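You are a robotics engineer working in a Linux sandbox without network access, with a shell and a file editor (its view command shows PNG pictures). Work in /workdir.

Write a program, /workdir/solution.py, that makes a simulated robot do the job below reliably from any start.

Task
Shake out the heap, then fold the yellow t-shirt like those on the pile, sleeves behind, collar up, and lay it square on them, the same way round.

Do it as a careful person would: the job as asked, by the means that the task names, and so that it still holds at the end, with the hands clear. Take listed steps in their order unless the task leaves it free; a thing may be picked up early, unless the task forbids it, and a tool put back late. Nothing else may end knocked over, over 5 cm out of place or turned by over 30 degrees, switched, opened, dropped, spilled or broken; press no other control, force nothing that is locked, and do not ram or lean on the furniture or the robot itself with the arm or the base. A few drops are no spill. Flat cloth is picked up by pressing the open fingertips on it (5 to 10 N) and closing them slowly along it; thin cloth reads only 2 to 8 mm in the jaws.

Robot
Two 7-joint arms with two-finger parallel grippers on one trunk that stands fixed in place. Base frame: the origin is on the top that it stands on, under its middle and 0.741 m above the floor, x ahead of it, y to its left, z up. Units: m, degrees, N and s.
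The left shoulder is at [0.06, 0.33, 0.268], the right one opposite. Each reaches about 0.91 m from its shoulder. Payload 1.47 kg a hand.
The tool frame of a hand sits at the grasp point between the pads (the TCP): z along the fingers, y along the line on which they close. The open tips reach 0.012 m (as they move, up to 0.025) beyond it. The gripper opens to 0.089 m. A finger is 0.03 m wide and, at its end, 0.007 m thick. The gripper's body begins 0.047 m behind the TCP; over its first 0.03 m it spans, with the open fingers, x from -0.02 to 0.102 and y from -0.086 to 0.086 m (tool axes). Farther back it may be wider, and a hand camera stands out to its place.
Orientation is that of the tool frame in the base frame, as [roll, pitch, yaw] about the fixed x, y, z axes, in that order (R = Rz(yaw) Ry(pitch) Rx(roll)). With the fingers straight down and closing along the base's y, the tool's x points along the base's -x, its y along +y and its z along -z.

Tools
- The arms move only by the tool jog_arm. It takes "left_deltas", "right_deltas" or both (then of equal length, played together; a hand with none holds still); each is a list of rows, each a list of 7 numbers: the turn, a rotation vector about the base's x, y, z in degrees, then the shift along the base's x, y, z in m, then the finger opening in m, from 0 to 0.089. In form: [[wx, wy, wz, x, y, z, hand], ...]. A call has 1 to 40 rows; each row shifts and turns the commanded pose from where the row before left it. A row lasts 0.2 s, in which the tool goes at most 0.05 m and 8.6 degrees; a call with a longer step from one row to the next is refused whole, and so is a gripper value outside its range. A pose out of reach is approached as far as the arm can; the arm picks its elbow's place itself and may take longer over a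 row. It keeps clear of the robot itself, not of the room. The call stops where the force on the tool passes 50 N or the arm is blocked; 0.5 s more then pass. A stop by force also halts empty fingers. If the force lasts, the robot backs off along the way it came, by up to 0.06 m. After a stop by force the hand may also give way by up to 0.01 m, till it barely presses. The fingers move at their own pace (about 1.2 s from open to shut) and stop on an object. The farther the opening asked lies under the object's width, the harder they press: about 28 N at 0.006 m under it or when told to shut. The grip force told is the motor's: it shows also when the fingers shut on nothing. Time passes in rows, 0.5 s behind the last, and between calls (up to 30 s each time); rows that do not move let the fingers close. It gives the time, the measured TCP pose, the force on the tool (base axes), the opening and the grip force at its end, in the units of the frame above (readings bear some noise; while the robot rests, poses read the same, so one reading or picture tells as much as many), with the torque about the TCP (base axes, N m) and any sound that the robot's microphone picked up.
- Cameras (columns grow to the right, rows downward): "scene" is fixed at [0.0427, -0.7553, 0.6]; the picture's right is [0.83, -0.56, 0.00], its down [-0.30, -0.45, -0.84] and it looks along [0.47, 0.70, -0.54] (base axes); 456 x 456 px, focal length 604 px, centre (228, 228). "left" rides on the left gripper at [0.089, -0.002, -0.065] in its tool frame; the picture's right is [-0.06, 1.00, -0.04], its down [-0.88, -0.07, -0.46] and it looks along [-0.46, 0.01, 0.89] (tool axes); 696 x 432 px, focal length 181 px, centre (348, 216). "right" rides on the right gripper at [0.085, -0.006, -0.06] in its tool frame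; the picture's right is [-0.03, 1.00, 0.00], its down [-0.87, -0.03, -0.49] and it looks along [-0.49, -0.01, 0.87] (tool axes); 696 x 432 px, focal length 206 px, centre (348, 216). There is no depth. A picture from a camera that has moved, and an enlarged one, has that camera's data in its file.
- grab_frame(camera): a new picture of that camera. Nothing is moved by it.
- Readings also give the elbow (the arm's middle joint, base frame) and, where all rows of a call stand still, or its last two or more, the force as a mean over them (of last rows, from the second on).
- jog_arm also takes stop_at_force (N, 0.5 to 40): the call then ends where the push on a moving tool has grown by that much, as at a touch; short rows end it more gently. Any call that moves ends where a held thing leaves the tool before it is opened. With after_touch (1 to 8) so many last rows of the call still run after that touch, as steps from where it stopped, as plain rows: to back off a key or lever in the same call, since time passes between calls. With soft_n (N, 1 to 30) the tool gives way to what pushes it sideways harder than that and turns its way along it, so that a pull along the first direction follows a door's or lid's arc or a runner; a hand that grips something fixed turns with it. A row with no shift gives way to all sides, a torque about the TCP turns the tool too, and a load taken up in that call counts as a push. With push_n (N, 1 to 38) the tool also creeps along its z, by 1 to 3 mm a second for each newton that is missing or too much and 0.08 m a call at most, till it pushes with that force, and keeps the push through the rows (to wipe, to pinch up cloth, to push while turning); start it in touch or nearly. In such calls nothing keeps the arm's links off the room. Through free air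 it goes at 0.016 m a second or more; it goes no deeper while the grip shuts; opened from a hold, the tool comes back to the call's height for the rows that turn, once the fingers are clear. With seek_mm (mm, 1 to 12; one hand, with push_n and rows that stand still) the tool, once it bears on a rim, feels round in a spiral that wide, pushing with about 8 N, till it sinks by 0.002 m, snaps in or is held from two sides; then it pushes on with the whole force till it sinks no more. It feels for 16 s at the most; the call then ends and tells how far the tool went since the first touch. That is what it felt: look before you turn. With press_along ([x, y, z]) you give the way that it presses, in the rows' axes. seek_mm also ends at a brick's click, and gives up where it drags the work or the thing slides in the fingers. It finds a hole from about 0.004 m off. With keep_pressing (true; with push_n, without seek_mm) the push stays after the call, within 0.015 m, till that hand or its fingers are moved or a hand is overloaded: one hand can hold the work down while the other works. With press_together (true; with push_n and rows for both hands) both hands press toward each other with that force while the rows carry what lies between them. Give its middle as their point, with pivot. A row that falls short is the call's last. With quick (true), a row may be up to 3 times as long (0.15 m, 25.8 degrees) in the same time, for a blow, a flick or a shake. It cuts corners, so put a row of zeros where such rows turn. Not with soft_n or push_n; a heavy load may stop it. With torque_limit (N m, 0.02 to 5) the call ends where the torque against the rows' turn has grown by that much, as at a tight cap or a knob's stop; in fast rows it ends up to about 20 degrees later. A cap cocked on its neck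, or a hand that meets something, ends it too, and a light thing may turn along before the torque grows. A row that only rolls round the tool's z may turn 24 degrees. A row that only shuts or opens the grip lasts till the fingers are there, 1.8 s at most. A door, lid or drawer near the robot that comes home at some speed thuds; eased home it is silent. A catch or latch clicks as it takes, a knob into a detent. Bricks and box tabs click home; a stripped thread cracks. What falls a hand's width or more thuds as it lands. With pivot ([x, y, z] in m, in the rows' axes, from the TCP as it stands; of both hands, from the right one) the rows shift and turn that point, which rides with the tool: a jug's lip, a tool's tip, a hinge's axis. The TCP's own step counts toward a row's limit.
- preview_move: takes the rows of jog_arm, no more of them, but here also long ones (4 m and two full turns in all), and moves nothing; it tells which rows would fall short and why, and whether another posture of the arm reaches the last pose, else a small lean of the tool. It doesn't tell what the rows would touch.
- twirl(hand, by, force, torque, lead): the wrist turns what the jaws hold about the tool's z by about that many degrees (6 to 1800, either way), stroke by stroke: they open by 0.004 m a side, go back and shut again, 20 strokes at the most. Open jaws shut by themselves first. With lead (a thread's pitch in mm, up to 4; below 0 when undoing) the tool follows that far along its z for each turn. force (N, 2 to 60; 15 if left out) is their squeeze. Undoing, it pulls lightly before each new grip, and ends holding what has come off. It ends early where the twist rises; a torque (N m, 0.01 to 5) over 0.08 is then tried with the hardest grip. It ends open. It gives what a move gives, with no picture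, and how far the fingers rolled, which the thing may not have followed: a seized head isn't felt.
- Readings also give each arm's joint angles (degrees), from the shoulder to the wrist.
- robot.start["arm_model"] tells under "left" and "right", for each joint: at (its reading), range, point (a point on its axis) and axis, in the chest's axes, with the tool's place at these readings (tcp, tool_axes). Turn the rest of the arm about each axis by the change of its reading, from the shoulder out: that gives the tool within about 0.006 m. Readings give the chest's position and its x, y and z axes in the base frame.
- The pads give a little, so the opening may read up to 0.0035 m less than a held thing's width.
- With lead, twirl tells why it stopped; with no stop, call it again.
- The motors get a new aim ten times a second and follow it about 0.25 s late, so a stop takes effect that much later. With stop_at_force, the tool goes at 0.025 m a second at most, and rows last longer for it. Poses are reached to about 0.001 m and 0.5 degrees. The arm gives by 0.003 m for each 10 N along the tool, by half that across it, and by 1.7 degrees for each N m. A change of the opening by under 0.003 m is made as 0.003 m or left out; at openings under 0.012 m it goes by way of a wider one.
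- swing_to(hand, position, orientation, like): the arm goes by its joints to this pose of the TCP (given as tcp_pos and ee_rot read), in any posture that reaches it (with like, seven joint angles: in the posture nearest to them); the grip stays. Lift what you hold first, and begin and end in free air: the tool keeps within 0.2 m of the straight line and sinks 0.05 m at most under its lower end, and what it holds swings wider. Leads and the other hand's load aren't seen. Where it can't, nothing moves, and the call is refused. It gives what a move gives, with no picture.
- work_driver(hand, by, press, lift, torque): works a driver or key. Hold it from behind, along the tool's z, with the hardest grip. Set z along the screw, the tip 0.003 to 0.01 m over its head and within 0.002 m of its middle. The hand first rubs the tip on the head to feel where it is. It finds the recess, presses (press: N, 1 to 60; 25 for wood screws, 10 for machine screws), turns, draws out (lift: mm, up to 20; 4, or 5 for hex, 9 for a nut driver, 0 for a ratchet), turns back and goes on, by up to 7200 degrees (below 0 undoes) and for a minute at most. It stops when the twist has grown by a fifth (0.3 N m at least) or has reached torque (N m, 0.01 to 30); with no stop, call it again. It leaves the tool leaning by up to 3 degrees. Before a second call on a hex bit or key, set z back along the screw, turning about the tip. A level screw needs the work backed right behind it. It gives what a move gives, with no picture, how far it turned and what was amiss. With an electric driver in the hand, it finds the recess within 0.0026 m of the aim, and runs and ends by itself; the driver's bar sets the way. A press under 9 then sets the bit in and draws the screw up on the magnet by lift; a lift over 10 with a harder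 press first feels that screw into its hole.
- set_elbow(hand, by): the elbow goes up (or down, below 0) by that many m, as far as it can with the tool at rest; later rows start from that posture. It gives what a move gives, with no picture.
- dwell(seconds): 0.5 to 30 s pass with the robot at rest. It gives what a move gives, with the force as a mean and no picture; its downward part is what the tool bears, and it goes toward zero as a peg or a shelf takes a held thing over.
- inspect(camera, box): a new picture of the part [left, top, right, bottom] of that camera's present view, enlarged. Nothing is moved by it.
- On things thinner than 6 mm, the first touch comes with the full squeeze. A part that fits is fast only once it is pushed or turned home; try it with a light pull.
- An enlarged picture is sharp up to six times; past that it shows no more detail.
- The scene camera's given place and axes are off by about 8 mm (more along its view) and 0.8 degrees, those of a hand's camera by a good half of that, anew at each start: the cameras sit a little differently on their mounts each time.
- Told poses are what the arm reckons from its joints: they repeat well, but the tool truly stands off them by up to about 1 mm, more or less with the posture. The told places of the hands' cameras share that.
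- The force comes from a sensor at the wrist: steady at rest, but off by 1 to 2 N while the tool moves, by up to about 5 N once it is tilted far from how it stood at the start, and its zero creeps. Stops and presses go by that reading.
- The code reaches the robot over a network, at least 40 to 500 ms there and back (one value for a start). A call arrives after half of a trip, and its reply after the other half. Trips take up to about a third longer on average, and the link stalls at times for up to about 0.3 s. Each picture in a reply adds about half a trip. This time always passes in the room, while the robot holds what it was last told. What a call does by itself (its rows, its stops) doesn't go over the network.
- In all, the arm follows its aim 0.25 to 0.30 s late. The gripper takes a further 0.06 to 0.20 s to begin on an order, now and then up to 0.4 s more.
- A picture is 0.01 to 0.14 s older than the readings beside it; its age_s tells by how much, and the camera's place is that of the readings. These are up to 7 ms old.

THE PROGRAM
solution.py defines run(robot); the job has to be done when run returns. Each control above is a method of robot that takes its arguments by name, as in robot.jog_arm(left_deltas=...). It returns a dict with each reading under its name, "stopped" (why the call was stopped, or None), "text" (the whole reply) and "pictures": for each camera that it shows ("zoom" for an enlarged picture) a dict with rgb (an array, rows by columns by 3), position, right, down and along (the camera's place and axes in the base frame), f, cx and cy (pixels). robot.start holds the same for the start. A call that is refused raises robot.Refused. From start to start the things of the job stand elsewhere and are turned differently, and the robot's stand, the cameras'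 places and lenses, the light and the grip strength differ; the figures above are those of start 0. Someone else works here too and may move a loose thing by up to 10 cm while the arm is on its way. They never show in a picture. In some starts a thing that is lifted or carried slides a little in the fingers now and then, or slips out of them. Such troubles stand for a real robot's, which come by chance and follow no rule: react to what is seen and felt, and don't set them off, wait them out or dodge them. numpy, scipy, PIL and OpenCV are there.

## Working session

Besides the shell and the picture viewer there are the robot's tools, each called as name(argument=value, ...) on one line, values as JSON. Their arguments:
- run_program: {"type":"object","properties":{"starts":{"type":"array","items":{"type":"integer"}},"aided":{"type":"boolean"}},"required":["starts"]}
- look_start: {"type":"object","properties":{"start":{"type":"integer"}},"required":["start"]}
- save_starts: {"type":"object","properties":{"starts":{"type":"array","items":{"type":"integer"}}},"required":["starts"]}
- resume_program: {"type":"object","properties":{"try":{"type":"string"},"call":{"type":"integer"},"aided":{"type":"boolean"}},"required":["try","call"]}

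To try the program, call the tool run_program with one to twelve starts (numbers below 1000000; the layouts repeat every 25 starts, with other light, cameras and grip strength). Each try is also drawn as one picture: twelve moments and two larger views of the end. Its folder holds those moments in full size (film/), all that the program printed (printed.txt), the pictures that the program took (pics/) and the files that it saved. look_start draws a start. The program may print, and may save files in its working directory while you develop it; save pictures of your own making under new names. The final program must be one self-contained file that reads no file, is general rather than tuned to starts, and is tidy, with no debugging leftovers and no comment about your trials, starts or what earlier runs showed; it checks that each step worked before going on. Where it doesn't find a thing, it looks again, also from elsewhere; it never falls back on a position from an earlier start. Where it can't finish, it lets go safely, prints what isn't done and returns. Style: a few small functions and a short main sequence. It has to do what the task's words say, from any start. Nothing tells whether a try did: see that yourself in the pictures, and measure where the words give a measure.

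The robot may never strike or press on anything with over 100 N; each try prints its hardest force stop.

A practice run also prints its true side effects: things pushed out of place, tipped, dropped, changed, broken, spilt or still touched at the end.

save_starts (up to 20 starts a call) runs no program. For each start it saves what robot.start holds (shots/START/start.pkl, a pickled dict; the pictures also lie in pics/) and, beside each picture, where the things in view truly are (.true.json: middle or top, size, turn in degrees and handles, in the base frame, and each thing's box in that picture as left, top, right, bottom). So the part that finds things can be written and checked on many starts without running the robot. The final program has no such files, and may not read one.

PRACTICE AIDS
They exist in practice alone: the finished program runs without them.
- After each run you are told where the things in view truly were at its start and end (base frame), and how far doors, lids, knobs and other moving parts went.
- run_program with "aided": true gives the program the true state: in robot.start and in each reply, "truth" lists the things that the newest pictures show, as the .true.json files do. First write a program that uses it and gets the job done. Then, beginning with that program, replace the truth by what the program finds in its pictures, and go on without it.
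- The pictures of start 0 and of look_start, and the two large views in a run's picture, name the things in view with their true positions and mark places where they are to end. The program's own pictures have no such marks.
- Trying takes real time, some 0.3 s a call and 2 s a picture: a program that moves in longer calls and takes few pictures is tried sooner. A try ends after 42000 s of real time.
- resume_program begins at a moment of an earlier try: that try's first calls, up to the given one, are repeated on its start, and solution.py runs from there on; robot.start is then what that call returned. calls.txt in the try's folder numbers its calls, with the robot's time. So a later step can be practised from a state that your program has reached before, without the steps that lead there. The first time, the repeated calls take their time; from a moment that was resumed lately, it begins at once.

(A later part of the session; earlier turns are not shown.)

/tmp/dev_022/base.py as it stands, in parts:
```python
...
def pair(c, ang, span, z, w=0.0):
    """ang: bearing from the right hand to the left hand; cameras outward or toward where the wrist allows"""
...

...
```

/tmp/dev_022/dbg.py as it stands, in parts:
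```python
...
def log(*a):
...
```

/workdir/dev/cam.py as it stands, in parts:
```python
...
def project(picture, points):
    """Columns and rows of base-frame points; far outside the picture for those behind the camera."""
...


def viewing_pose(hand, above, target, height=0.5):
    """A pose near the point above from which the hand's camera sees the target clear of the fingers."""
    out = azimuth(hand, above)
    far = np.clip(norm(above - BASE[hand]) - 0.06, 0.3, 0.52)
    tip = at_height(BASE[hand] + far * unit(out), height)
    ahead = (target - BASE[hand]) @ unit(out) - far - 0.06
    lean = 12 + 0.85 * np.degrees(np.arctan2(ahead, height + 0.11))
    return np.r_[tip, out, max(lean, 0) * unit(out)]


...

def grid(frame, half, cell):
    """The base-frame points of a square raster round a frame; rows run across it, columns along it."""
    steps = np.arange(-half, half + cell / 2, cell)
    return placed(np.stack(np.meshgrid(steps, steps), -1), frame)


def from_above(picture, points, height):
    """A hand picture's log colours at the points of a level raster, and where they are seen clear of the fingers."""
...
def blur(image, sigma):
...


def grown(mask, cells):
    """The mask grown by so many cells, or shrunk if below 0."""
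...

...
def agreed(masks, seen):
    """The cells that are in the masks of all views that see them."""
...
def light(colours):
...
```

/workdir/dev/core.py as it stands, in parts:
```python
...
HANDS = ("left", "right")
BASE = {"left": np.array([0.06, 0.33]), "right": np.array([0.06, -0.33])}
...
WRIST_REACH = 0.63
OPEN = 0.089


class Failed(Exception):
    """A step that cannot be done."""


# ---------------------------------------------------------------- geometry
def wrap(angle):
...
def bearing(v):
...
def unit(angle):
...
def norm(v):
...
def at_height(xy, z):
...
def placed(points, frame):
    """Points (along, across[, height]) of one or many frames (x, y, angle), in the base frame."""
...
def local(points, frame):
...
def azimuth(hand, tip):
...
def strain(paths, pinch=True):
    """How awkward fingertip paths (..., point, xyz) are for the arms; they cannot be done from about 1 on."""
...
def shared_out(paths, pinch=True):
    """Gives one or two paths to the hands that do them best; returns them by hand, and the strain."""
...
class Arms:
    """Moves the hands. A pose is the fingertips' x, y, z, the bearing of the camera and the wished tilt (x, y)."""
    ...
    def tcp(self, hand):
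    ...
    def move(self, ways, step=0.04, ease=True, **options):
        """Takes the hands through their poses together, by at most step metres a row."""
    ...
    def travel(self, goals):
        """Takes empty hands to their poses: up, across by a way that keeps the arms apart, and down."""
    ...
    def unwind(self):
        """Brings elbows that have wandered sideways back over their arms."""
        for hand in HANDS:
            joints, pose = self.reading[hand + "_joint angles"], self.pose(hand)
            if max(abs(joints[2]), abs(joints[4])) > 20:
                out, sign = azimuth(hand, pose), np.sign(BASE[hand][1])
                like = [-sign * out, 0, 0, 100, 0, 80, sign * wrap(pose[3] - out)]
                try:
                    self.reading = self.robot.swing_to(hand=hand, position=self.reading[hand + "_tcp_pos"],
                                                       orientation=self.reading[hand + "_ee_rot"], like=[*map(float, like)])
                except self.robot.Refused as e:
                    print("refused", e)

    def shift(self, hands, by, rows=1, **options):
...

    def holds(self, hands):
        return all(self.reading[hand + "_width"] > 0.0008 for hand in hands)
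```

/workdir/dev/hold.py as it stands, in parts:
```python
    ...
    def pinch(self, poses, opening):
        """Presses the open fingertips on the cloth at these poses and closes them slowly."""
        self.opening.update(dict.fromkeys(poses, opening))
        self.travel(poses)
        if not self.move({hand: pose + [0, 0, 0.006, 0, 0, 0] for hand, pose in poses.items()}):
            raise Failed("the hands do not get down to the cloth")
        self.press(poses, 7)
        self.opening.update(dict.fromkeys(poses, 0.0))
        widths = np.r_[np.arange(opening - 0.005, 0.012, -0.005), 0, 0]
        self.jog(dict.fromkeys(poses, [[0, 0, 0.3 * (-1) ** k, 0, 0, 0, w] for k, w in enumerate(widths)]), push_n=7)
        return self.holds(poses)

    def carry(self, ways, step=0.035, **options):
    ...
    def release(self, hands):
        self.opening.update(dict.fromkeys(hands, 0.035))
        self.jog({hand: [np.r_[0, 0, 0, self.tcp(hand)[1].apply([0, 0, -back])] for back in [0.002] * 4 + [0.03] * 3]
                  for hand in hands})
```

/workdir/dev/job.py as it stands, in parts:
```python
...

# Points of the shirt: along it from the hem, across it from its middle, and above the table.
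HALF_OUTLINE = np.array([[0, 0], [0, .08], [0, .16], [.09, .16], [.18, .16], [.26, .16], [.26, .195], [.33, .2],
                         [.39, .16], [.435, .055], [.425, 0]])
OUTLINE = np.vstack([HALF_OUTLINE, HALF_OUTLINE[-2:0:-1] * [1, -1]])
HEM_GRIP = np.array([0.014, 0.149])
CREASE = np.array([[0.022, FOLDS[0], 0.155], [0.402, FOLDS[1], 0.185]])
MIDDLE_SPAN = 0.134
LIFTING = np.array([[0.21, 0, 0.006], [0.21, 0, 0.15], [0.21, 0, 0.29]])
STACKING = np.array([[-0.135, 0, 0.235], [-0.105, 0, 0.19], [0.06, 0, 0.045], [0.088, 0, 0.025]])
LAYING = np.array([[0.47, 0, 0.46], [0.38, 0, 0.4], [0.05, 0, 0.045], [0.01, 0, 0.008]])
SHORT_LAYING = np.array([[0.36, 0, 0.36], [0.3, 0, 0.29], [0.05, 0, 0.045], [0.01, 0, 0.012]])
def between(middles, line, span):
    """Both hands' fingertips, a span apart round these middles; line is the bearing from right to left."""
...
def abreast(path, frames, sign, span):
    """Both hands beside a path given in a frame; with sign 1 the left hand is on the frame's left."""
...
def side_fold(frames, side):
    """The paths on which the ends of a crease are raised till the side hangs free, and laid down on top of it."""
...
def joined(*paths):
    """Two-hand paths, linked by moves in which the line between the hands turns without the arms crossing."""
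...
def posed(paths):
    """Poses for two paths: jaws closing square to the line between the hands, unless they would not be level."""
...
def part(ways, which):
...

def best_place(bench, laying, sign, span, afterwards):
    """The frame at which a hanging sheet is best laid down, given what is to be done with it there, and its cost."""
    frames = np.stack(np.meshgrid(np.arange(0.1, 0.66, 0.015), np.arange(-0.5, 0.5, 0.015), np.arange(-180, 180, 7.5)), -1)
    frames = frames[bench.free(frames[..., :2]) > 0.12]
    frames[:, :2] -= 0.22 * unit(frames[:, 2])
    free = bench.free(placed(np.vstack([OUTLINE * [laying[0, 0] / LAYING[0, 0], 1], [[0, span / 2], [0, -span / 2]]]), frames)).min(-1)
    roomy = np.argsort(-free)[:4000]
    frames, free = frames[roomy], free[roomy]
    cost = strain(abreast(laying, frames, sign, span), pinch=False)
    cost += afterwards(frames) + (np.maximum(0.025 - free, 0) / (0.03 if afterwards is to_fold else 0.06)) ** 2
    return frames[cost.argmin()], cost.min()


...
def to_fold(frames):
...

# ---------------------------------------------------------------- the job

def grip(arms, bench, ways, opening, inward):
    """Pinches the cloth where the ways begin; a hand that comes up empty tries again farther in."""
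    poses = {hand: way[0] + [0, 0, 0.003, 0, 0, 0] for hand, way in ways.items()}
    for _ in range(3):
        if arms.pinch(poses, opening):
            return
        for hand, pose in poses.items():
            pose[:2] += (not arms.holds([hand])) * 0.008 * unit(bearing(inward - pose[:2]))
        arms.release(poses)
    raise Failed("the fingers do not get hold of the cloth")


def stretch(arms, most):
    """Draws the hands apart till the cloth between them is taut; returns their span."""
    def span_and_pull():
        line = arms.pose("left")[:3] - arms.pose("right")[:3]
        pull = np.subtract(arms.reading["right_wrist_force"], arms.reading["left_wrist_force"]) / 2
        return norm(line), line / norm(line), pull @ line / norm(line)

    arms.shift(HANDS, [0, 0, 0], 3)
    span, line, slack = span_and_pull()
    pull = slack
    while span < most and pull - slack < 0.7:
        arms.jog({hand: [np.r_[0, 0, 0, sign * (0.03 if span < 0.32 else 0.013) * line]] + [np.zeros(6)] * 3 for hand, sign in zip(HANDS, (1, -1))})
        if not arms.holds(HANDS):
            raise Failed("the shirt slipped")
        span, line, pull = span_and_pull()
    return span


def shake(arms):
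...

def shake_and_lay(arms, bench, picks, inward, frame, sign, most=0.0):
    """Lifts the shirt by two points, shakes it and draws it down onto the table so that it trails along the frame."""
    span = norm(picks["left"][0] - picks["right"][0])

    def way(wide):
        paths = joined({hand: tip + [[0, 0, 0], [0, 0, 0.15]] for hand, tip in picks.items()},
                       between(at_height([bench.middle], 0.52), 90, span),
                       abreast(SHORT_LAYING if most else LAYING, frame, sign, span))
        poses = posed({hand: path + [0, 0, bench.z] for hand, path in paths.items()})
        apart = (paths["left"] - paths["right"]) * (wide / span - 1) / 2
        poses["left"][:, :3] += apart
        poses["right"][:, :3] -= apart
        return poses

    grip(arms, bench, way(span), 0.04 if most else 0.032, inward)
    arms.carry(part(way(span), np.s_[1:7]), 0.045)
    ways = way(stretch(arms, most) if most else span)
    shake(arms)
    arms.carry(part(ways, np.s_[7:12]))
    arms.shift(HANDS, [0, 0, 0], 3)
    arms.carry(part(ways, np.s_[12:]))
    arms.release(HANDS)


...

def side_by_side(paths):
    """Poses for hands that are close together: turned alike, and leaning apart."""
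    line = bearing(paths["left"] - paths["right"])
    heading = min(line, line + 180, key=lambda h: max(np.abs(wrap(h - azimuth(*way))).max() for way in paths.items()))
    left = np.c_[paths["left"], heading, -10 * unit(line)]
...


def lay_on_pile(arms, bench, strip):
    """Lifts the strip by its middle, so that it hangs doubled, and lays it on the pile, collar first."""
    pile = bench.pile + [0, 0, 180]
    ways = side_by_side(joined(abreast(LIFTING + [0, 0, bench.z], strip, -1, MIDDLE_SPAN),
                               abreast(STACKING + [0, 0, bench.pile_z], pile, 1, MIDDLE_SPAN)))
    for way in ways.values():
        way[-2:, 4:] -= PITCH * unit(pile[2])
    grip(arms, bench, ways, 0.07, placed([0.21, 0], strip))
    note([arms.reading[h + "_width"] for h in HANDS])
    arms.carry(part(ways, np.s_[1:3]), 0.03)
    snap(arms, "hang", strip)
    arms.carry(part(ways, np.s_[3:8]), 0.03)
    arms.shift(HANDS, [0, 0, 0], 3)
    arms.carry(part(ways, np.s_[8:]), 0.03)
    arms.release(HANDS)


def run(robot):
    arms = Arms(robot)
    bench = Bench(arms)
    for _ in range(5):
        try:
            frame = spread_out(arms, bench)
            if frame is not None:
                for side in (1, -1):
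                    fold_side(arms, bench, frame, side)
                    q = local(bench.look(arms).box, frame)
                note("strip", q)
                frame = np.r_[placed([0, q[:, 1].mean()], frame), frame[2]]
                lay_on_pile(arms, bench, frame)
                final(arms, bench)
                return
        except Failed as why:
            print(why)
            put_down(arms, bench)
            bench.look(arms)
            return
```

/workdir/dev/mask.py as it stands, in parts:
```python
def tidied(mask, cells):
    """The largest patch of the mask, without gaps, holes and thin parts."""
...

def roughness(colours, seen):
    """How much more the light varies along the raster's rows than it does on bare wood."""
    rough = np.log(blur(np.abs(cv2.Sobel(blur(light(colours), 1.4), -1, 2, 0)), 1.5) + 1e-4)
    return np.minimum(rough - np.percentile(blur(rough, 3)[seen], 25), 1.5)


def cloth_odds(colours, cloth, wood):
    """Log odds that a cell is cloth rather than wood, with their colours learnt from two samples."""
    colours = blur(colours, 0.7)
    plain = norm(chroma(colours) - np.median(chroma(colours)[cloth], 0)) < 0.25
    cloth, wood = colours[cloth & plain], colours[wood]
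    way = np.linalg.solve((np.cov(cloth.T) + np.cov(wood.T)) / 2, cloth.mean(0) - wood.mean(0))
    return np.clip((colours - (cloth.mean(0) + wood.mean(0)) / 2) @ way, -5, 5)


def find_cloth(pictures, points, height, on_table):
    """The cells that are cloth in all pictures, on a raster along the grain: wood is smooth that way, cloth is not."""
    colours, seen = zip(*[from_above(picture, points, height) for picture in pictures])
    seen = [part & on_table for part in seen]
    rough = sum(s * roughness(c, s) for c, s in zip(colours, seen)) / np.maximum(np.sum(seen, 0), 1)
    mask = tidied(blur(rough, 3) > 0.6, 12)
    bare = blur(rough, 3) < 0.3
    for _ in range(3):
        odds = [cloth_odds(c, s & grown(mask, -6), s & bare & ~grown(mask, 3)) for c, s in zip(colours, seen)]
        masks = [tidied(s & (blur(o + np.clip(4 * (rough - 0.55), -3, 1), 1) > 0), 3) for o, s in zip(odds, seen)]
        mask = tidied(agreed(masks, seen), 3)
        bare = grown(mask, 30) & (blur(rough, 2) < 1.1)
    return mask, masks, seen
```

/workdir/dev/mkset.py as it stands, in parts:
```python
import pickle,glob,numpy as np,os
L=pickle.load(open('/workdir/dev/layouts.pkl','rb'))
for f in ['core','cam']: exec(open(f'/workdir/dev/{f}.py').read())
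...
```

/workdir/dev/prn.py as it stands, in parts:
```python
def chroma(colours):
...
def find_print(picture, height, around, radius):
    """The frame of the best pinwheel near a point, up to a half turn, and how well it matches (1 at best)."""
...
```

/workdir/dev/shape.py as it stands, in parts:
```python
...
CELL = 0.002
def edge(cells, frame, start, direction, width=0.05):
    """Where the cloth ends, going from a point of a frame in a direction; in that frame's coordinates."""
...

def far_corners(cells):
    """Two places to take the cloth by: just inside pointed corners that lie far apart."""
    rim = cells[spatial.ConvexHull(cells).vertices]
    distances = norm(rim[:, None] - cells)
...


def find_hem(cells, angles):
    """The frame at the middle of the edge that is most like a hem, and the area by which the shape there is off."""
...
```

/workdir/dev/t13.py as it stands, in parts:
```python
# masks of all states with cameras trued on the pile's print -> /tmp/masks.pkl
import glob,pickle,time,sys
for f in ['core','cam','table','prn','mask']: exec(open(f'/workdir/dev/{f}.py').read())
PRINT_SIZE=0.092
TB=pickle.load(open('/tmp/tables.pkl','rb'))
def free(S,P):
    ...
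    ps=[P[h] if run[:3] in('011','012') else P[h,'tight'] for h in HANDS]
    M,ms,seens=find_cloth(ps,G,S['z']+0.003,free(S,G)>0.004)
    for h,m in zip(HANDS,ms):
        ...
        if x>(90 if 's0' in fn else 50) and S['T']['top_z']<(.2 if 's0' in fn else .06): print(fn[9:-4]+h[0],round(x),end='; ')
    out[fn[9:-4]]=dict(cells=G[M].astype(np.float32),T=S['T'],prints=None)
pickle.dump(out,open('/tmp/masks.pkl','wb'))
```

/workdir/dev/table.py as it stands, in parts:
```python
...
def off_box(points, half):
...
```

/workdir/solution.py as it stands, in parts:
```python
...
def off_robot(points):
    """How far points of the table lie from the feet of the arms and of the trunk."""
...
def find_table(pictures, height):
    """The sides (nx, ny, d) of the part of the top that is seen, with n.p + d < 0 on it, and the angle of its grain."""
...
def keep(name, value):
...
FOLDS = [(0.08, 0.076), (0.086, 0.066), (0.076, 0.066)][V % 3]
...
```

View /tmp/a.png

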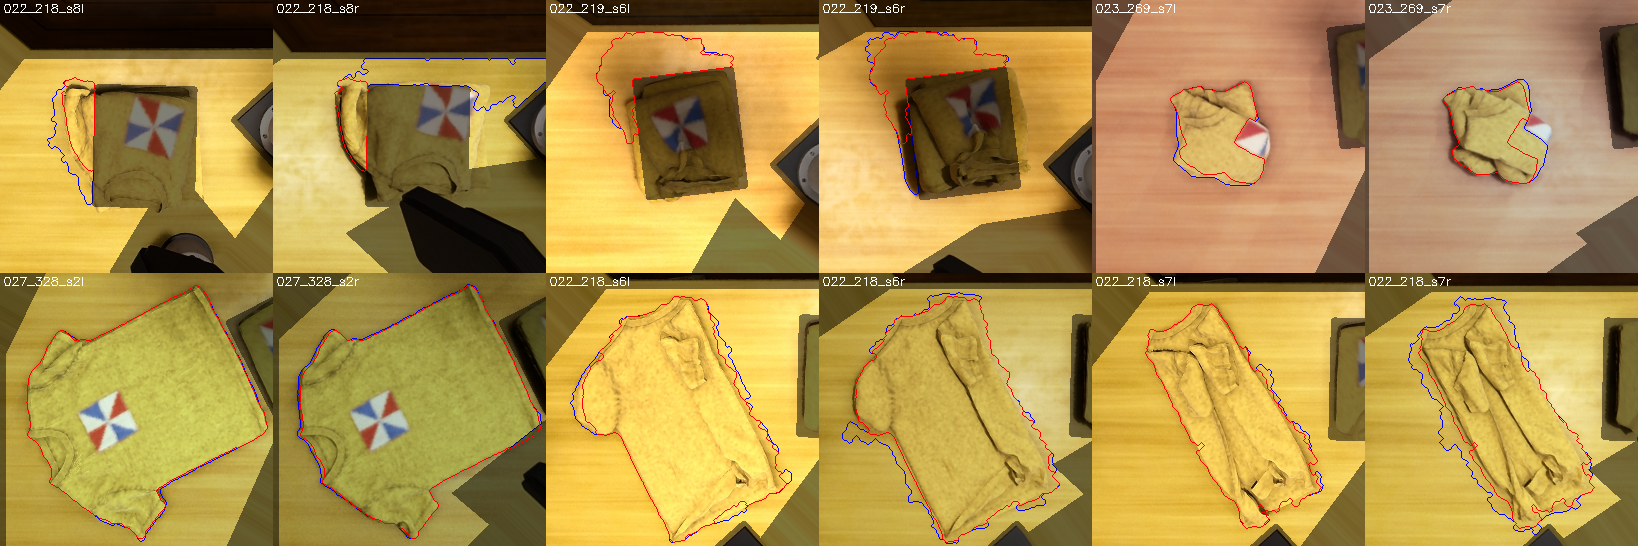

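```bash
cd /workdir && cp dev/job.py dev/job_aided.py && python3 - <<'E'
s=open('dev/mask.py').read()
a=s.index("def roughness")
s=s[:a]+'''def roughness(colours, seen):
    """How much more the light varies along the raster's rows than it does on bare wood."""
    rough = np.log(blur(np.abs(cv2.Sobel(blur(light(colours), 1.4), -1, 2, 0)), 1.5) + 1e-4)
    return np.minimum(rough - np.percentile(blur(rough, 3)[seen], 25), 1.5) if seen.any() else 0


def cloth_odds(colours, cloth, wood):
    """Log odds that a cell is cloth rather than wood, with their colours learnt from two samples."""
    colours = blur(colours, 0.7)
    if cloth.any():
        cloth = cloth & (norm(chroma(colours) - np.median(chroma(colours)[cloth], 0)) < 0.25)
    if min(cloth.sum(), wood.sum()) < 100:
        return 0
    cloth, wood = colours[cloth], colours[wood]
    way = np.linalg.solve((np.cov(cloth.T) + np.cov(wood.T) + 1e-5 * np.eye(3)) / 2, cloth.mean(0) - wood.mean(0))
    return np.clip((colours - (cloth.mean(0) + wood.mean(0)) / 2) @ way, -5, 5)


def find_cloth(pictures, points, height, region):
    """The points that are cloth in all pictures, of a raster along the grain: wood is smooth that way, cloth is not."""
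    colours, seen = zip(*[from_above(picture, points, height) for picture in pictures])
    seen = [part & region for part in seen]
    rough = sum(s * roughness(c, s) for c, s in zip(colours, seen)) / np.maximum(np.sum(seen, 0), 1)
    mask, bare = tidied(blur(rough, 3) > 0.6, 12), blur(rough, 3) < 0.3
    for _ in range(3):
        odds = [cloth_odds(c, s & grown(mask, -6), s & bare & ~grown(mask, 3)) + np.clip(5 * (rough - 0.68), -3, 1)
                for c, s in zip(colours, seen)]
        mask = tidied(agreed([tidied(s & (blur(o, 1) > 0), 3) for o, s in zip(odds, seen)], seen), 3)
        bare = grown(mask, 30) & (blur(rough, 2) < 0.9)
    return points[mask]
'''
open('dev/mask.py','w').write(s)
s=open('dev/t13.py').read()
a=s.index("    M,ms,seens="); b=s.index("    out[fn[9:-4]]=")
s=s[:a]+"    C=find_cloth(ps,G,S['z']+0.003,free(S,G)>0.004)\n"+s[b:].replace("G[M]","C")
open('dev/t13.py','w').write(s)
E
python3 dev/t13.py; cat > dev/t17.py <<'E'
import pickle,sys,glob
for f in ['core','cam','table','prn','mask','shape']: exec(open(f'/workdir/dev/{f}.py').read())
WIDTH=0.32; PRINT_SIZE=.092
np.set_printoptions(suppress=True,precision=0,linewidth=200)
M=pickle.load(open('/tmp/masks.pkl','rb')); TB=pickle.load(open('/tmp/tables.pkl','rb')); L=pickle.load(open('/workdir/dev/layouts.pkl','rb'))
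for k,m in M.items():
    if k[-2:]=='s3' and (k[:3]=='027' or k[4:7] in('244','225','228')):
        c=m['cells'].astype(float); F,off=find_hem(c,np.arange(0,360,2)); q=local(c,F)
        s=M[k[:-1]+'5']['cells'].astype(float); s4=M[k[:-1]+'4']['cells'].astype(float)
        print(k,'cap-neck',1000*(np.array([q[q[:,0]>a,1].mean() for a in (.38,.40,.415)])-local(m['T']['neck'],F)[1]),'s4',1000*np.array([edge(s4,F,[a,0],90)[1] for a in (.04,.21,.37)]),'strip',*[1000*np.array([edge(s,F,[a,0],d)[1] for a in (.04,.12,.21,.3,.37)]) for d in (90,-90)],1000*np.array([edge(s,F,[.2,0],d,.12)[0] for d in (180,0)]))
for d in sorted(glob.glob('/workdir/runs/027*')):
    D=pickle.load(open(d+'/d.pkl','rb')); n=int(d[-3:]); pile=np.array(L[n%25]['pile']); z=D['info'][0]
    past_fingers=lambda *a: True
    o=[]
    for hz in (.04,.05,.06):
        R=[find_print(D['end'][0][h],z+hz,pile,.08) for h in HANDS]; o.append((norm(R[0][0][:2]-R[1][0][:2]),hz,R))
    _,hz,R=min(o); print(n,hz,[(1000*local(F,pile),round(wrap(2*(F[2]-pile[2]))/2),round(s,2)) for F,s in R])
E
python3 dev/t17.py
```

```text
023_225_s3 cap-neck [ 1.  0. -1.] s4 [113. 109. 104.] strip [107. 107. 102.  98.  94.] [-100. -105. -105. -107. -110.] [ -1. 430.]
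023_228_s3 cap-neck [ 1.  1. -1.] s4 [101. 102. 102.] strip [90. 95. 98. 97. 94.] [ -96.  -98.  -99. -104. -108.] [  1. 433.]
023_244_s3 cap-neck [-1. -3. -5.] s4 [ 99. 105. 101.] strip [ 88.  94. 100.  98.  95.] [ -97. -103. -107. -111. -109.] [  2. 428.]
027_300_s3 cap-neck [-11. -14. -33.] s4 [90. 91. 95.] strip [84. 89. 90. 88. 88.] [-82. -82. -81. -83. -85.] [ -7. 413.]
027_328_s3 cap-neck [-6. -4. -5.] s4 [95. 91. 78.] strip [102.  94.  88.  76.  68.] [-89. -88. -84. -82. -81.] [ -1. 432.]
027_366_s3 cap-neck [-5. -6. -9.] s4 [90. 88. 77.] strip [96. 91. 86. 78. 73.] [-76. -75. -68. -73. -75.] [  8. 432.]
027_394_s3 cap-neck [-4. -5. -8.] s4 [87. 93. 95.] strip [87. 87. 87. 89. 87.] [-81. -85. -87. -88. -89.] [  5. 428.]
027_402_s3 cap-neck [8. 5. 0.] s4 [102.  94.  76.] strip [100. 102.  94.  82.  73.] [-79. -77. -75. -76. -77.] [ 13. 435.]
027_431_s3 cap-neck [ 3.  1. -4.] s4 [88. 84. 80.] strip [89. 88. 83. 78. 72.] [-76. -77. -71. -73. -77.] [ 11. 440.]
300 0.06 [(array([-44.,   4.]), 0, np.float64(0.85)), (array([-49., -23.]), -2, np.float64(0.86))]
328 0.06 [(array([-42.,  -1.]), -6, np.float64(0.93)), (array([71.,  9.]), 23, np.float64(0.41))]
366 0.06 [(array([-32.,   3.]), 1, np.float64(0.92)), (array([-51.,  -9.]), -33, np.float64(0.52))]
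394 0.06 [(array([-36.,  12.]), 0, np.float64(0.95)), (array([-46.,  -8.]), -5, np.float64(0.75))]
402 0.06 [(array([-35.,  16.]), -3, np.float64(0.95)), (array([-38., -22.]), -11, np.float64(0.69))]
431 0.06 [(array([-34.,  24.]), 6, np.float64(0.93)), (array([-26.,   2.]), -22, np.float64(0.44))]
```

```bash
cd /workdir && python3 - <<'E'
s=open('dev/cam.py').read()
a=s.index("def viewing_pose"); b=s.index("def grid")
s=s[:a]+'''def remounted(picture, error):
    """The picture with its camera shifted and turned a little, in the camera's own axes."""
    names = ("right", "down", "along")
    axes = np.array([picture[name] for name in names])
    turned = Rotation.from_rotvec(error[3:]).apply(np.eye(3)) @ axes
    return {**picture, **dict(zip(names, turned)), "position": picture["position"] + error[:3] @ axes}


def on_level(picture, pixels, height):
    """The points at a height that these pixels show."""
    rays = (pixels - [picture["cx"], picture["cy"]]) / picture["f"] @ [picture["right"], picture["down"]] + picture["along"]
    return (picture["position"] + rays * (height - picture["position"][2]) / rays[..., 2:])[..., :2]


def box_round(picture, centre, radius):
    """The part of a picture that shows a round patch of the table."""
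    size = np.array(picture["rgb"].shape[1::-1])
    rim = project(picture, at_height(centre[:2] + radius * unit(np.arange(0, 360, 20)), 0.01))
    box = size * min(1, (np.ptp(rim, axis=0) / size).max())
    corner = np.clip((rim.min(0) + rim.max(0) - box) / 2, 0, size - box)
    return [int(v) for v in (*corner, *(corner + box))]


'''+s[b:]
open('dev/cam.py','w').write(s)

s=open('dev/core.py').read()
s=s.replace('''                except self.robot.Refused as e:
                    print("refused", e)''','''                except self.robot.Refused:
                    continue''')
s=s.replace('''OPEN = 0.089
''','''OPEN = 0.089

# The shirts. Their points are given along them from the hem, across them from the middle, and upward.
WIDTH, LENGTH = 0.32, 0.435
PRINT_SIZE, PRINT_ON_SHIRT, PRINT_ON_PILE = 0.092, np.array([0.283, 0]), np.array([-0.043, 0.002])
PILE_HALF, PILE_HEIGHT = np.array([0.113, 0.093]), 0.032
''')
open('dev/core.py','w').write(s)

s=open('dev/hold.py').read()
s=s.replace('''all(self.reading[hand + "_width"] > 0.0008 for''','''all(self.opening[hand] == 0 and self.reading[hand + "_width"] > thickness for''').replace("def holds(self, hands):","def holds(self, hands, thickness=0.0008):")
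s=s.replace("        return self.holds(poses)\n","")
s=s.replace("[0.002] * 4 + [0.03] * 3","[0.002] * 4 + [0.03] * 2")
open('dev/hold.py','w').write(s)

s=open('dev/shape.py').read()
a=s.index("def far_corners")
s=s[:a]+'''def far_corners(cells, used):
    """Two places to take the cloth by: just inside pointed corners that lie far apart, other than the last pair."""
    rim = cells[spatial.ConvexHull(cells).vertices]
    distances = norm(rim[:, None] - cells)
    blunt = 0.25 * (distances < 0.04).sum(1) * CELL ** 2 / (np.pi * 0.04 ** 2)
    again = (norm(rim[:, None] - np.reshape(used, (-1, 2))) < 0.08).any(1)
    merit = norm(rim[:, None] - rim) - blunt - blunt[:, None] - again * again[:, None]
    return np.array([cells[distances[k] < 0.038].mean(0) for k in np.unravel_index(merit.argmax(), merit.shape)])


def find_hem(cells):
    """The frame at the middle of the hem, pointing up the shirt; None unless the lower body lies open."""
    def fit(angle):
        along, across = local(cells[::3], np.r_[0, 0, angle]).T
        start = np.quantile(along, min(0.03 * WIDTH / CELL ** 2 / len(cells), 1)) - 0.03
        along, across = along[along < start + 0.2], across[along < start + 0.2]
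        middle = np.median(across)
        inside = (np.abs(across - middle) < WIDTH / 2) & (along > start)
        misfit = 1 + (len(inside) - 2 * inside.sum()) * 3 * CELL ** 2 / (0.2 * WIDTH)
        return misfit, np.r_[placed([start, middle], [0, 0, angle]), angle]

    misfit, hem = min(map(fit, range(360)), key=lambda found: found[0])
    return hem if misfit < 0.12 else None


def hem_corner(cells, hem, side):
    """The place to pinch at a corner of the hem."""
    across = edge(cells, hem, [0.045, 0], 90 * side)[1]
    return placed([edge(cells, hem, [0.1, across - 0.04 * side], 180)[0] + 0.011, across - 0.011 * side, 0], hem)


def side_edges(cells, frame, stations):
    """How far across the left and the right edge lie, at some distances along a frame."""
    return np.array([[edge(cells, frame, [along, 0], 90 * side)[1] for along in stations] for side in (1, -1)])


def centred(cells, frame, stations):
    """The frame moved onto the hem, and onto the line that runs between the side edges and through the collar."""
    points = local(cells, frame)
    collar = points[points[:, 0] > points[:, 0].max() - 0.05].mean(0)
    slope, across = np.polyfit([*stations, collar[0]], [*side_edges(cells, frame, stations).mean(0), collar[1]], 1)
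    start = edge(cells, frame, [0.1, across], 180, 0.14)
    return np.r_[placed(start, frame), frame[2] + np.degrees(slope)]
'''
open('dev/shape.py','w').write(s)
E
cat > dev/see.py <<'E'


# ---------------------------------------------------------------- the bench

def looking(left, right):
    """Both hands' poses, from their fingertips' x, y, z, the bearing of the camera and the lean toward it."""
    return {hand: np.r_[view[:4], view[4] * unit(view[3])] for hand, view in zip(HANDS, (left, right))}


SURVEYS = [looking([0.39, 0.21, 0.55, -30, 24], [0.39, -0.26, 0.55, 11, 17]),
           looking([0.33, 0.4, 0.55, 30, 10], [0.33, -0.4, 0.55, -30, 10]),
           looking([0.5, 0.2, 0.5, -20, 20], [0.5, -0.2, 0.5, 20, 20])]


def mount_errors(views):
    """The errors of both cameras' mounts that make views (camera, picture, frame) of a print agree, and its height."""
    def misfits(guess):
        rows = []
        for camera, picture, frame in views:
            pixels = project(picture, placed([[0, 0, PILE_HEIGHT], [0.05, 0, PILE_HEIGHT]], frame))
            middle, ahead = on_level(remounted(picture, guess[4:].reshape(2, 6)[camera]), pixels, guess[3])
            rows += [*(middle - guess[:2]) / 0.0007, wrap(2 * (bearing(ahead - middle) - guess[2]))]
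        return np.r_[rows, guess[4:] / np.tile([0.004, 0.004, 0.006, 0.008, 0.008, 0.008], 2)]

    fit = optimize.least_squares(misfits, np.r_[views[0][2], PILE_HEIGHT, np.zeros(12)])
    if np.abs(fit.fun).max() > 6:
        raise Failed("the views of the pile do not agree")
    return fit.x[4:].reshape(2, 6), fit.x[3]


class Bench:
    """What the hands' cameras tell of the table, the pile and the shirt. The pile's frame points to its collars."""

    def __init__(self, arms):
        self.arms, self.errors = arms, np.zeros((2, 6))
        mark = self.search_print()
        views = []
        for height, heading in ((0.45, 25), (0.2, 25), (0.2, 140), (0.45, 140)):
            self.stand_round(mark, height, heading)
            for camera, picture in enumerate(self.close_ups(mark, 0.13)):
                frame, match = find_print(picture, PILE_HEIGHT, mark, 0.04)
                if match > 0.8:
                    views.append((camera, picture, frame))
        if len(views) < 5:
            raise Failed("the pile is not seen clearly")
        self.errors, self.pile_z = mount_errors(views)
        self.z = self.pile_z - PILE_HEIGHT
        self.stand(SURVEYS[0])
        self.table, self.half = find_table(self.pictures, self.z)
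        mark[2] += 180 * (local(self.cloth(mark, 0.17, self.pile_z, self.on_table), mark)[:, 0].sum() < 0)
        self.pile = np.r_[placed(-PRINT_ON_PILE, mark), mark[2]]
        points = grid([0.4, 0, 0], 0.4, 0.01).reshape(-1, 2)
        self.middle = points[(self.free(points) - 0.3 * norm(points - [0.4, 0])).argmax()]

    def on_table(self, points):
        return np.minimum(-off_box(local(points, self.table), self.half), off_robot(points))

    def free(self, points):
        """How far points lie inside the free part of the table."""
        return np.minimum(self.on_table(points), off_box(local(points, self.pile), PILE_HALF))

    def stand(self, poses):
        """Takes the open hands to these poses and a picture with each."""
        self.arms.opening.update(dict.fromkeys(HANDS, OPEN))
        self.arms.travel(poses)
        self.pictures = self.trued(self.arms.robot.grab_frame(camera=hand)["pictures"][hand] for hand in HANDS)

    def stand_round(self, point, height, heading):
        tips = [np.r_[max(point[0], 0.33), point[1] + 0.22 * side, height] for side in (1, -1)]
        self.stand({hand: np.r_[tip, -side * heading, 15 * unit(bearing(point[:2] - tip[:2]))]
                    for hand, tip, side in zip(HANDS, tips, (1, -1))})

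    def trued(self, pictures):
        return [{**remounted(picture, error), "tcp": self.arms.tcp(hand)}
                for hand, picture, error in zip(HANDS, pictures, self.errors)]

    def close_ups(self, centre, radius):
        return self.trued(self.arms.robot.inspect(camera=hand, box=box_round(whole, centre, radius))["pictures"]["zoom"]
                          for hand, whole in zip(HANDS, self.pictures))

    def cloth(self, centre, radius, height, region):
        points = grid([*centre[:2], self.table[2]], radius, CELL)
        return find_cloth(self.close_ups(centre, radius), points, height, region(points) > 0.003)

    def print_near(self, frame, height, radius):
        """The frame of a print near this one and turned like it, as both cameras see it; None if there is none."""
        found = [find_print(picture, height, frame, radius) for picture in self.close_ups(frame, radius + 0.09)]
        best = max(match for _, match in found)
        frames = [np.r_[f[:2], frame[2] + wrap(2 * (f[2] - frame[2])) / 2] for f, match in found if match > best - 0.12]
        return np.mean(frames, 0) if best > 0.65 else None

    def search_print(self):
        for survey in SURVEYS:
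            self.stand(survey)
            for picture in self.pictures:
                mark = self.print_near(find_print(picture, PILE_HEIGHT, [0.3, 0], 0.6)[0], PILE_HEIGHT, 0.04)
                if mark is not None:
                    return mark
        raise Failed("the pile is not to be seen")

    def shirt(self, expected):
        """The points of the table that the shirt covers. The pile is found anew too, as it may have been moved."""
        for survey in SURVEYS:
            self.stand(survey)
            mark = self.print_near(np.r_[placed(PRINT_ON_PILE, self.pile), self.pile[2]], self.pile_z, 0.12)
            if mark is None:
                continue
            self.pile = np.r_[placed(-PRINT_ON_PILE, mark), mark[2]]
            centre, radius = expected, 0.33 if survey is SURVEYS[0] else 0.55
            for _ in range(3):
                cells = self.cloth(centre, radius, self.z + 0.004, self.free)
                if len(cells) * CELL ** 2 < 0.015:
                    break
                middle, reach = cv2.minEnclosingCircle(cells.astype(np.float32))
                if 0.02 < radius - reach - norm(middle - centre) and radius < reach + 0.12:
                    return cells
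                centre, radius = np.array(middle), reach + 0.06
        raise Failed("the shirt or the pile is not to be seen")
E
python3 - <<'E'
s=open('/workdir/dev/job.py').read()
s=s.replace('''# Points of the shirt: along it from the hem, across it from its middle, and above the table.
''','')
s=s.replace("CREASE = np.array([[0.022, FOLDS[0], 0.155], [0.402, FOLDS[1], 0.185]])","CREASE = np.array([[0.023, 0.078, 0.155], [0.403, 0.075, 0.185]])")
a=s.index("# ---------------------------------------------------------------- the job")
s=s[:a]+'''# ---------------------------------------------------------------- the job

def grip(arms, ways, opening, inward, thickness=0.0008):
    """Pinches the cloth where the ways begin; a hand that gets too little of it tries again farther in."""
    poses = {hand: way[0] + [0, 0, 0.005, 0, 0, 0] for hand, way in ways.items()}
    for _ in range(2):
        arms.pinch(poses, opening)
        if arms.holds(poses, thickness):
            return
        for hand, pose in poses.items():
            pose[:2] += (not arms.holds([hand], thickness)) * 0.008 * unit(bearing(inward - pose[:2]))
        arms.release(poses)
    raise Failed("the fingers do not get hold of the cloth")


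'''+s[s.index("def stretch"):s.index("def shake_and_lay")]+'''def shake_and_lay(arms, bench, picks, inward, laying, frame, sign, most=0.0):
    """Lifts the shirt by two points, shakes it and draws it down onto the table so that it trails along the frame."""
    span = norm(picks["left"][0] - picks["right"][0])
    paths = joined({hand: tip + [[0, 0, 0], [0, 0, 0.15]] for hand, tip in picks.items()},
                   between(at_height([bench.middle], 0.52), 90, span), abreast(laying, frame, sign, span))
    ways = posed({hand: path + [0, 0, bench.z] for hand, path in paths.items()})
    grip(arms, ways, 0.04 if most else 0.032, inward)
    felt = min(arms.pose(hand)[2] for hand in HANDS) - 0.003
    arms.carry(part(ways, np.s_[1:7]), 0.045)
    if most:
        apart = (paths["left"] - paths["right"]) * (stretch(arms, most) / span - 1) / 2
        ways["left"][:, :3] += apart
        ways["right"][:, :3] -= apart
    shake(arms)
    arms.carry(part(ways, np.s_[7:12]))
    arms.shift(HANDS, [0, 0, 0], 3)
    arms.carry(part(ways, np.s_[12:]))
    arms.release(HANDS)
    bench.z = min(felt, bench.z + 0.004)


def put_down(arms, bench):
    """Lets go of the shirt; if it hangs from a hand, after drawing it down along the middle of the table."""
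    for hand, other in (HANDS[::-1], HANDS):
        if arms.holds([hand]):
            arms.release([other])
            path = at_height(bench.middle, bench.z) + [[0, 0, 0.55], [0.13, 0, 0.5], [-0.15, 0, 0.03]]
            ways = {hand: np.vstack([at_height(arms.pose(hand), 0.55), path]),
                    other: np.tile(at_height(BASE[other] + [0.3, 0.7 * BASE[other][1]], 0.4), (4, 1))}
            arms.move({h: np.c_[way, azimuth(h, way), np.zeros((4, 2))] for h, way in ways.items()})
    arms.release(HANDS)


def open_out(arms, bench, cells, used):
    """Shakes a heap out by two far corners; returns where they were laid down."""
    picks, _ = shared_out(at_height(far_corners(cells, used), 0)[:, None])
    laying = LAYING if used else SHORT_LAYING
    frame, _ = best_place(bench, laying, -1, 0.42, to_open)
    shake_and_lay(arms, bench, picks, cells.mean(0), laying, frame, -1, most=0.46)
    return [arms.pose(hand)[:2] for hand in HANDS]


def lay_by_hem(arms, bench, cells, hem, face_up):
    """Shakes the shirt by its hem and lays it face up for folding, or first so that the hands can change corners."""
    picks = {sign: {hand: hem_corner(cells, hem, side * sign)[None] for hand, side in zip(HANDS, (1, -1))}
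             for sign in (1, -1)}
    sign, laid, afterwards = -1 if face_up else 1, -1, to_fold
    if face_up is None or strain(picks[sign]) > 1:
        sign, laid, afterwards = min(picks, key=lambda s: strain(picks[s])), 1, to_change_hands
    frame, _ = best_place(bench, LAYING, laid, 2 * HEM_GRIP[1], afterwards)
    shake_and_lay(arms, bench, picks[sign], cells.mean(0), LAYING, frame, laid)
    return placed([LENGTH / 2, 0], frame)


def spread_out(arms, bench):
    """Shakes the shirt out till it lies flat and face up where it can be folded; returns the frame of its hem."""
    expected, used = bench.middle, []
    for _ in range(9):
        cells = bench.shirt(expected)
        hem = find_hem(cells)
        if hem is None:
            expected, used = bench.middle, open_out(arms, bench, cells, used)
            continue
        length = min(edge(cells, hem, [0.2, side * CREASE[1, 1]], 0, 0.03)[0] for side in (1, -1))
        width = -np.diff(side_edges(cells, hem, [0.05, 0.12, 0.2]), axis=0).max()
        mark = bench.print_near(np.r_[placed(PRINT_ON_SHIRT, hem), hem[2]], bench.z + 0.004, 0.05)
        face_up = mark is not None if length > 0.8 * LENGTH else None
        if face_up and length > 0.94 * LENGTH and width > 0.96 * WIDTH and to_fold(hem) < 4:
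            return centred(cells, hem, [0.05, 0.12, 0.2])
        expected = lay_by_hem(arms, bench, cells, hem, face_up)
    raise Failed("the shirt does not come to lie flat")


def fold_side(arms, bench, frame, side):
    """Folds one side with its sleeve behind the body; returns the points that the shirt then covers."""
    ways = posed(shared_out([path + [0, 0, bench.z] for path in side_fold(frame, side)])[0])
    middle = placed([LENGTH / 2, 0], frame)
    grip(arms, ways, 0.03, middle)
    arms.carry(part(ways, np.s_[1:]), 0.03)
    arms.release(HANDS)
    cells = bench.shirt(middle)
    reach = [side * edge(cells, frame, [along, 0], 90 * side)[1] for along in np.arange(0.04, 0.38, 0.04)]
    if np.abs(reach - PILE_HALF[1]).max() > 0.028:
        raise Failed("a side did not fold behind")
    return cells


'''+s[s.index("def side_by_side"):s.index("def lay_on_pile")]+'''def lay_on_pile(arms, bench, strip):
    """Lifts the strip by its middle, so that it hangs doubled, and lays it on the pile, collar first."""
    pile = bench.pile + [0, 0, 180]
    ways = side_by_side(joined(abreast(LIFTING + [0, 0, bench.z], strip, -1, MIDDLE_SPAN),
                               abreast(STACKING + [0, 0, bench.pile_z], pile, 1, MIDDLE_SPAN)))
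    for way in ways.values():
        way[-2:, 4:] -= 25 * unit(pile[2])
    grip(arms, ways, 0.07, placed(LIFTING[0, :2], strip), thickness=0.0055)
    arms.carry(part(ways, np.s_[1:8]), 0.03)
    arms.shift(HANDS, [0, 0, 0], 3)
    arms.carry(part(ways, np.s_[8:]), 0.03)
    arms.release(HANDS)


def check_pile(bench):
    """Makes sure that the shirt lies square on the pile, with nothing sticking out."""
    bench.stand_round(bench.pile, 0.45, 25)
    wanted = np.r_[placed(PRINT_ON_PILE, bench.pile), bench.pile[2]]
    mark = bench.print_near(wanted, bench.pile_z + 0.035, 0.06)
    cells = bench.cloth(bench.pile, 0.22, bench.pile_z + 0.012, bench.on_table)
    report(bench, wanted, mark, cells)


def run(robot):
    arms = Arms(robot)
    bench = Bench(arms)
    try:
        frame = spread_out(arms, bench)
        fold_side(arms, bench, frame, 1)
        cells = fold_side(arms, bench, frame, -1)
        lay_on_pile(arms, bench, centred(cells, frame, [0.05, 0.15, 0.21, 0.27, 0.36]))
        check_pile(bench)
    except Failed as why:
        print(why)
        put_down(arms, bench)
'''
open('/workdir/dev/job.py','w').write(s)
E
cat > dev/dbg2.py <<'E'
def note(*a):
    a = [np.round(x, 3).tolist() if isinstance(x, (np.ndarray, np.floating, float)) else x for x in a]
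    log("##", *a)
COUNT = [0]
_find_cloth = find_cloth
def find_cloth(pictures, points, height, region):
    t = time.process_time(); c = _find_cloth(pictures, points, height, region)
    name = "c%02d" % COUNT[0]; COUNT[0] += 1
    pickle.dump((pictures, points[[0, 0, -1], [0, -1, 0]], height, np.packbits(region), c.astype(np.float32)), open(name + ".pkl", "wb"))
    F = np.r_[points[0, 0], bearing(points[0, -1] - points[0, 0])]
    m = np.zeros(region.shape, bool); ij = np.round(local(c, F) / CELL).astype(int); m[ij[:, 1], ij[:, 0]] = True
    ims = []
    for p in pictures:
        col, seen = from_above(p, points, height)
        im = np.clip(np.exp(col) - 12, 0, 255).astype(np.uint8)[..., ::-1].copy(); im[~(seen & region)] //= 2; im[grown(m, 1) & ~m] = (255, 0, 0); ims.append(im[::-1])
    cv2.imwrite("v_" + name + ".png", np.hstack(ims)); note(name, len(c) * CELL ** 2, time.process_time() - t)
    return c
def traced(name, show, owner=None):
    f = getattr(owner, name) if owner else globals()[name]
    def g(*a, **k):
        r = f(*a, **k); note(name, *show(r, *a)); return r
    if owner: setattr(owner, name, g)
    else: globals()[name] = g
traced("find_print", lambda r, *a: r)
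traced("find_hem", lambda r, c: [r] + ([] if r is None else [side_edges(c, r, [.05, .12, .2]), np.array([edge(c, r, [.2, s], 0, .03)[0] for s in (.075, -.075)])]))
traced("best_place", lambda r, *a: (a[-1].__name__, *r))
traced("mount_errors", lambda r, v: (len(v), *r))
traced("centred", lambda r, c, *a: (r, side_edges(c, r, [.04, .12, .21, .3, .37])))
traced("stretch", lambda r, *a: [r])
traced("pinch", lambda r, A, poses, o: [o, [A.reading[h + "_width"] for h in poses], np.array([A.pose(h)[2] for h in poses])], Arms)
traced("shirt", lambda r, B, *a: [B.pile, B.z, B.pile_z, keep("bench", {k: v for k, v in vars(B).items() if k not in ("arms",)})], Bench)
def report(B, wanted, mark, cells):
    q = local(cells, B.pile)
    print("end", None if mark is None else (np.round(local(mark, wanted), 3), round(mark[2] - wanted[2], 1)), np.round(q.min(0), 3), np.round(q.max(0), 3), "pile", np.round(B.pile, 3), round(B.z, 4), round(B.pile_z, 4))
    keep("end", (B.close_ups(B.pile, 0.17), B.pile, B.pile_z))
E
cat > dev/b.sh <<'E'
/workdir/dev/mk.sh core hold cam table prn mask shape see job "$@"
E
chmod +x dev/b.sh; dev/b.sh dbg dbg2
cat > dev/t5.py <<'E'
import sys; sys.path.insert(0,'/workdir')
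import os,pickle; os.chdir('/tmp')
from solution import *
np.set_printoptions(suppress=True,precision=2)
LAY=pickle.load(open('/workdir/dev/layouts.pkl','rb')); TB=pickle.load(open('/workdir/dev/tables.pkl','rb'))
def bench(n):
    B=Bench.__new__(Bench); B.pile=np.array(LAY[n]['pile']); B.table,B.half=[v for k,v in TB.items() if int(k[4:])%25==n][0]; B.z=0; B.pile_z=.032
    G=grid([0.4, 0, 0], 0.4, 0.01).reshape(-1, 2); B.middle=G[(B.free(G) - 0.3 * norm(G - [0.4, 0])).argmax()]
    return B
if __name__=='__main__':
  for n in map(int,sys.argv[1:] or sorted(LAY)):
    B=bench(n); s=f"{n:2d} {B.middle}"
    for f,L,sg,span in ((to_open,SHORT_LAYING,-1,.42),(to_change_hands,LAYING,1,.298),(to_fold,LAYING,-1,.298)):
        F,c=best_place(B,L,sg,span,f)
        s+=f" | {F[0]:.2f} {F[1]:.2f} {F[2]:.0f} c{c:.1f} a{f(F):.1f} fr{B.free(placed(OUTLINE*[L[0,0]/.47,1],F)).min():.3f}"
    print(s)
E
cp /tmp/tables.pkl dev/; python3 dev/t5.py
```

```text
 0 [ 0.38 -0.16] | 0.48 -0.24 135 c0.0 a0.0 fr0.035 | 0.30 0.06 -68 c0.2 a0.0 fr0.020 | 0.57 -0.27 142 c0.8 a0.7 fr0.020
 1 [ 0.39 -0.19] | 0.60 -0.02 -142 c0.0 a0.0 fr0.030 | 0.31 0.03 -75 c0.3 a0.0 fr0.011 | 0.65 -0.01 -150 c1.0 a0.9 fr0.021
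 2 [ 0.36 -0.17] | 0.54 -0.20 -180 c0.0 a0.0 fr0.028 | 0.37 0.06 -98 c0.2 a0.0 fr0.013 | 0.57 -0.18 172 c1.5 a1.2 fr0.013
 3 [ 0.4  -0.11] | 0.54 -0.20 142 c0.0 a0.0 fr0.063 | 0.32 0.11 -68 c0.1 a0.0 fr0.027 | 0.62 -0.20 142 c0.8 a0.7 fr0.023
 4 [ 0.37 -0.22] | 0.52 -0.30 128 c0.2 a0.0 fr0.015 | 0.28 -0.01 -52 c0.5 a0.1 fr-0.003 | 0.53 -0.37 135 c1.7 a0.9 fr0.003
 5 [ 0.47 -0.15] | 0.60 0.00 -135 c0.0 a0.0 fr0.013 | 0.32 0.03 -68 c0.6 a0.0 fr-0.008 | 0.54 -0.32 142 c1.5 a1.0 fr0.006
 6 [ 0.4  -0.26] | 0.57 -0.24 -180 c0.0 a0.0 fr0.064 | 0.40 0.01 -105 c0.6 a0.0 fr-0.004 | 0.64 -0.18 -180 c1.0 a0.9 fr0.017
 7 [ 0.57 -0.14] | 0.62 -0.09 -135 c0.0 a0.0 fr0.024 | 0.30 -0.03 -82 c3.1 a0.2 fr-0.015 | 0.56 -0.40 135 c1.8 a0.8 fr0.006
 8 [ 0.43 -0.28] | 0.63 -0.11 -142 c0.0 a0.0 fr0.059 | 0.29 -0.20 -15 c3.0 a2.7 fr0.017 | 0.60 -0.38 142 c1.5 a0.9 fr0.018
 9 [ 0.49 -0.19] | 0.62 -0.10 -142 c0.0 a0.0 fr0.102 | 0.36 0.05 -82 c0.3 a0.0 fr0.028 | 0.62 -0.28 150 c0.8 a0.7 fr0.029
10 [ 0.44 -0.2 ] | 0.62 -0.05 -142 c0.0 a0.0 fr0.058 | 0.29 0.01 -60 c0.4 a0.0 fr0.009 | 0.57 -0.33 142 c0.9 a0.8 fr0.024
11 [ 0.46 -0.09] | 0.54 -0.20 142 c0.0 a0.0 fr0.078 | 0.32 0.08 -68 c0.2 a0.0 fr0.024 | 0.62 -0.18 158 c0.7 a0.7 fr0.027
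12 [ 0.48 -0.13] | 0.60 0.00 -135 c0.0 a0.0 fr0.043 | 0.31 0.04 -75 c0.3 a0.0 fr0.013 | 0.61 -0.26 150 c0.8 a0.7 fr0.025
13 [ 0.44 -0.03] | 0.50 -0.18 142 c0.0 a0.0 fr0.040 | 0.35 0.09 -105 c0.2 a0.0 fr0.014 | 0.62 0.08 -142 c0.9 a0.7 fr0.019
15 [ 0.44 -0.19] | 0.61 -0.21 165 c0.0 a0.0 fr0.076 | 0.30 0.05 -68 c0.2 a0.0 fr0.027 | 0.65 -0.17 172 c0.8 a0.8 fr0.023
16 [ 0.39 -0.09] | 0.50 -0.18 142 c0.0 a0.0 fr0.059 | 0.29 0.10 -60 c0.2 a0.0 fr0.014 | 0.59 -0.18 142 c1.0 a0.7 fr0.019
17 [ 0.49 -0.16] | 0.62 -0.04 -135 c0.0 a0.0 fr0.036 | 0.28 -0.03 -52 c0.5 a0.1 fr0.008 | 0.57 -0.35 142 c1.0 a0.8 fr0.026
18 [ 0.41 -0.22] | 0.49 -0.28 128 c0.1 a0.0 fr0.021 | 0.28 -0.01 -52 c0.4 a0.1 fr0.012 | 0.59 -0.33 142 c1.0 a0.7 fr0.024
19 [ 0.49 -0.12] | 0.62 -0.01 -142 c0.0 a0.0 fr0.050 | 0.31 0.04 -75 c0.2 a0.0 fr0.024 | 0.61 -0.26 150 c0.8 a0.7 fr0.023
20 [ 0.36 -0.14] | 0.65 -0.11 -172 c0.0 a0.0 fr0.020 | 0.35 0.09 -105 c0.2 a0.0 fr0.009 | 0.64 -0.14 -180 c0.8 a0.8 fr0.025
21 [ 0.51 -0.18] | 0.60 -0.27 165 c0.0 a0.0 fr0.056 | 0.29 -0.05 -38 c1.1 a0.8 fr0.006 | 0.70 -0.25 150 c1.1 a0.7 fr0.017
22 [ 0.43 -0.25] | 0.60 -0.26 172 c0.0 a0.0 fr0.094 | 0.24 0.02 -45 c0.4 a0.2 fr0.009 | 0.65 -0.18 172 c0.8 a0.8 fr0.024
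23 [ 0.55 -0.15] | 0.63 -0.07 -135 c0.0 a0.0 fr0.032 | 0.30 0.00 -82 c0.9 a0.1 fr-0.014 | 0.62 -0.35 142 c1.4 a0.7 fr0.012
24 [ 0.47 -0.05] | 0.54 -0.20 142 c0.0 a0.0 fr0.062 | 0.32 0.11 -68 c0.1 a0.0 fr0.023 | 0.59 -0.22 150 c0.7 a0.7 fr0.023
```

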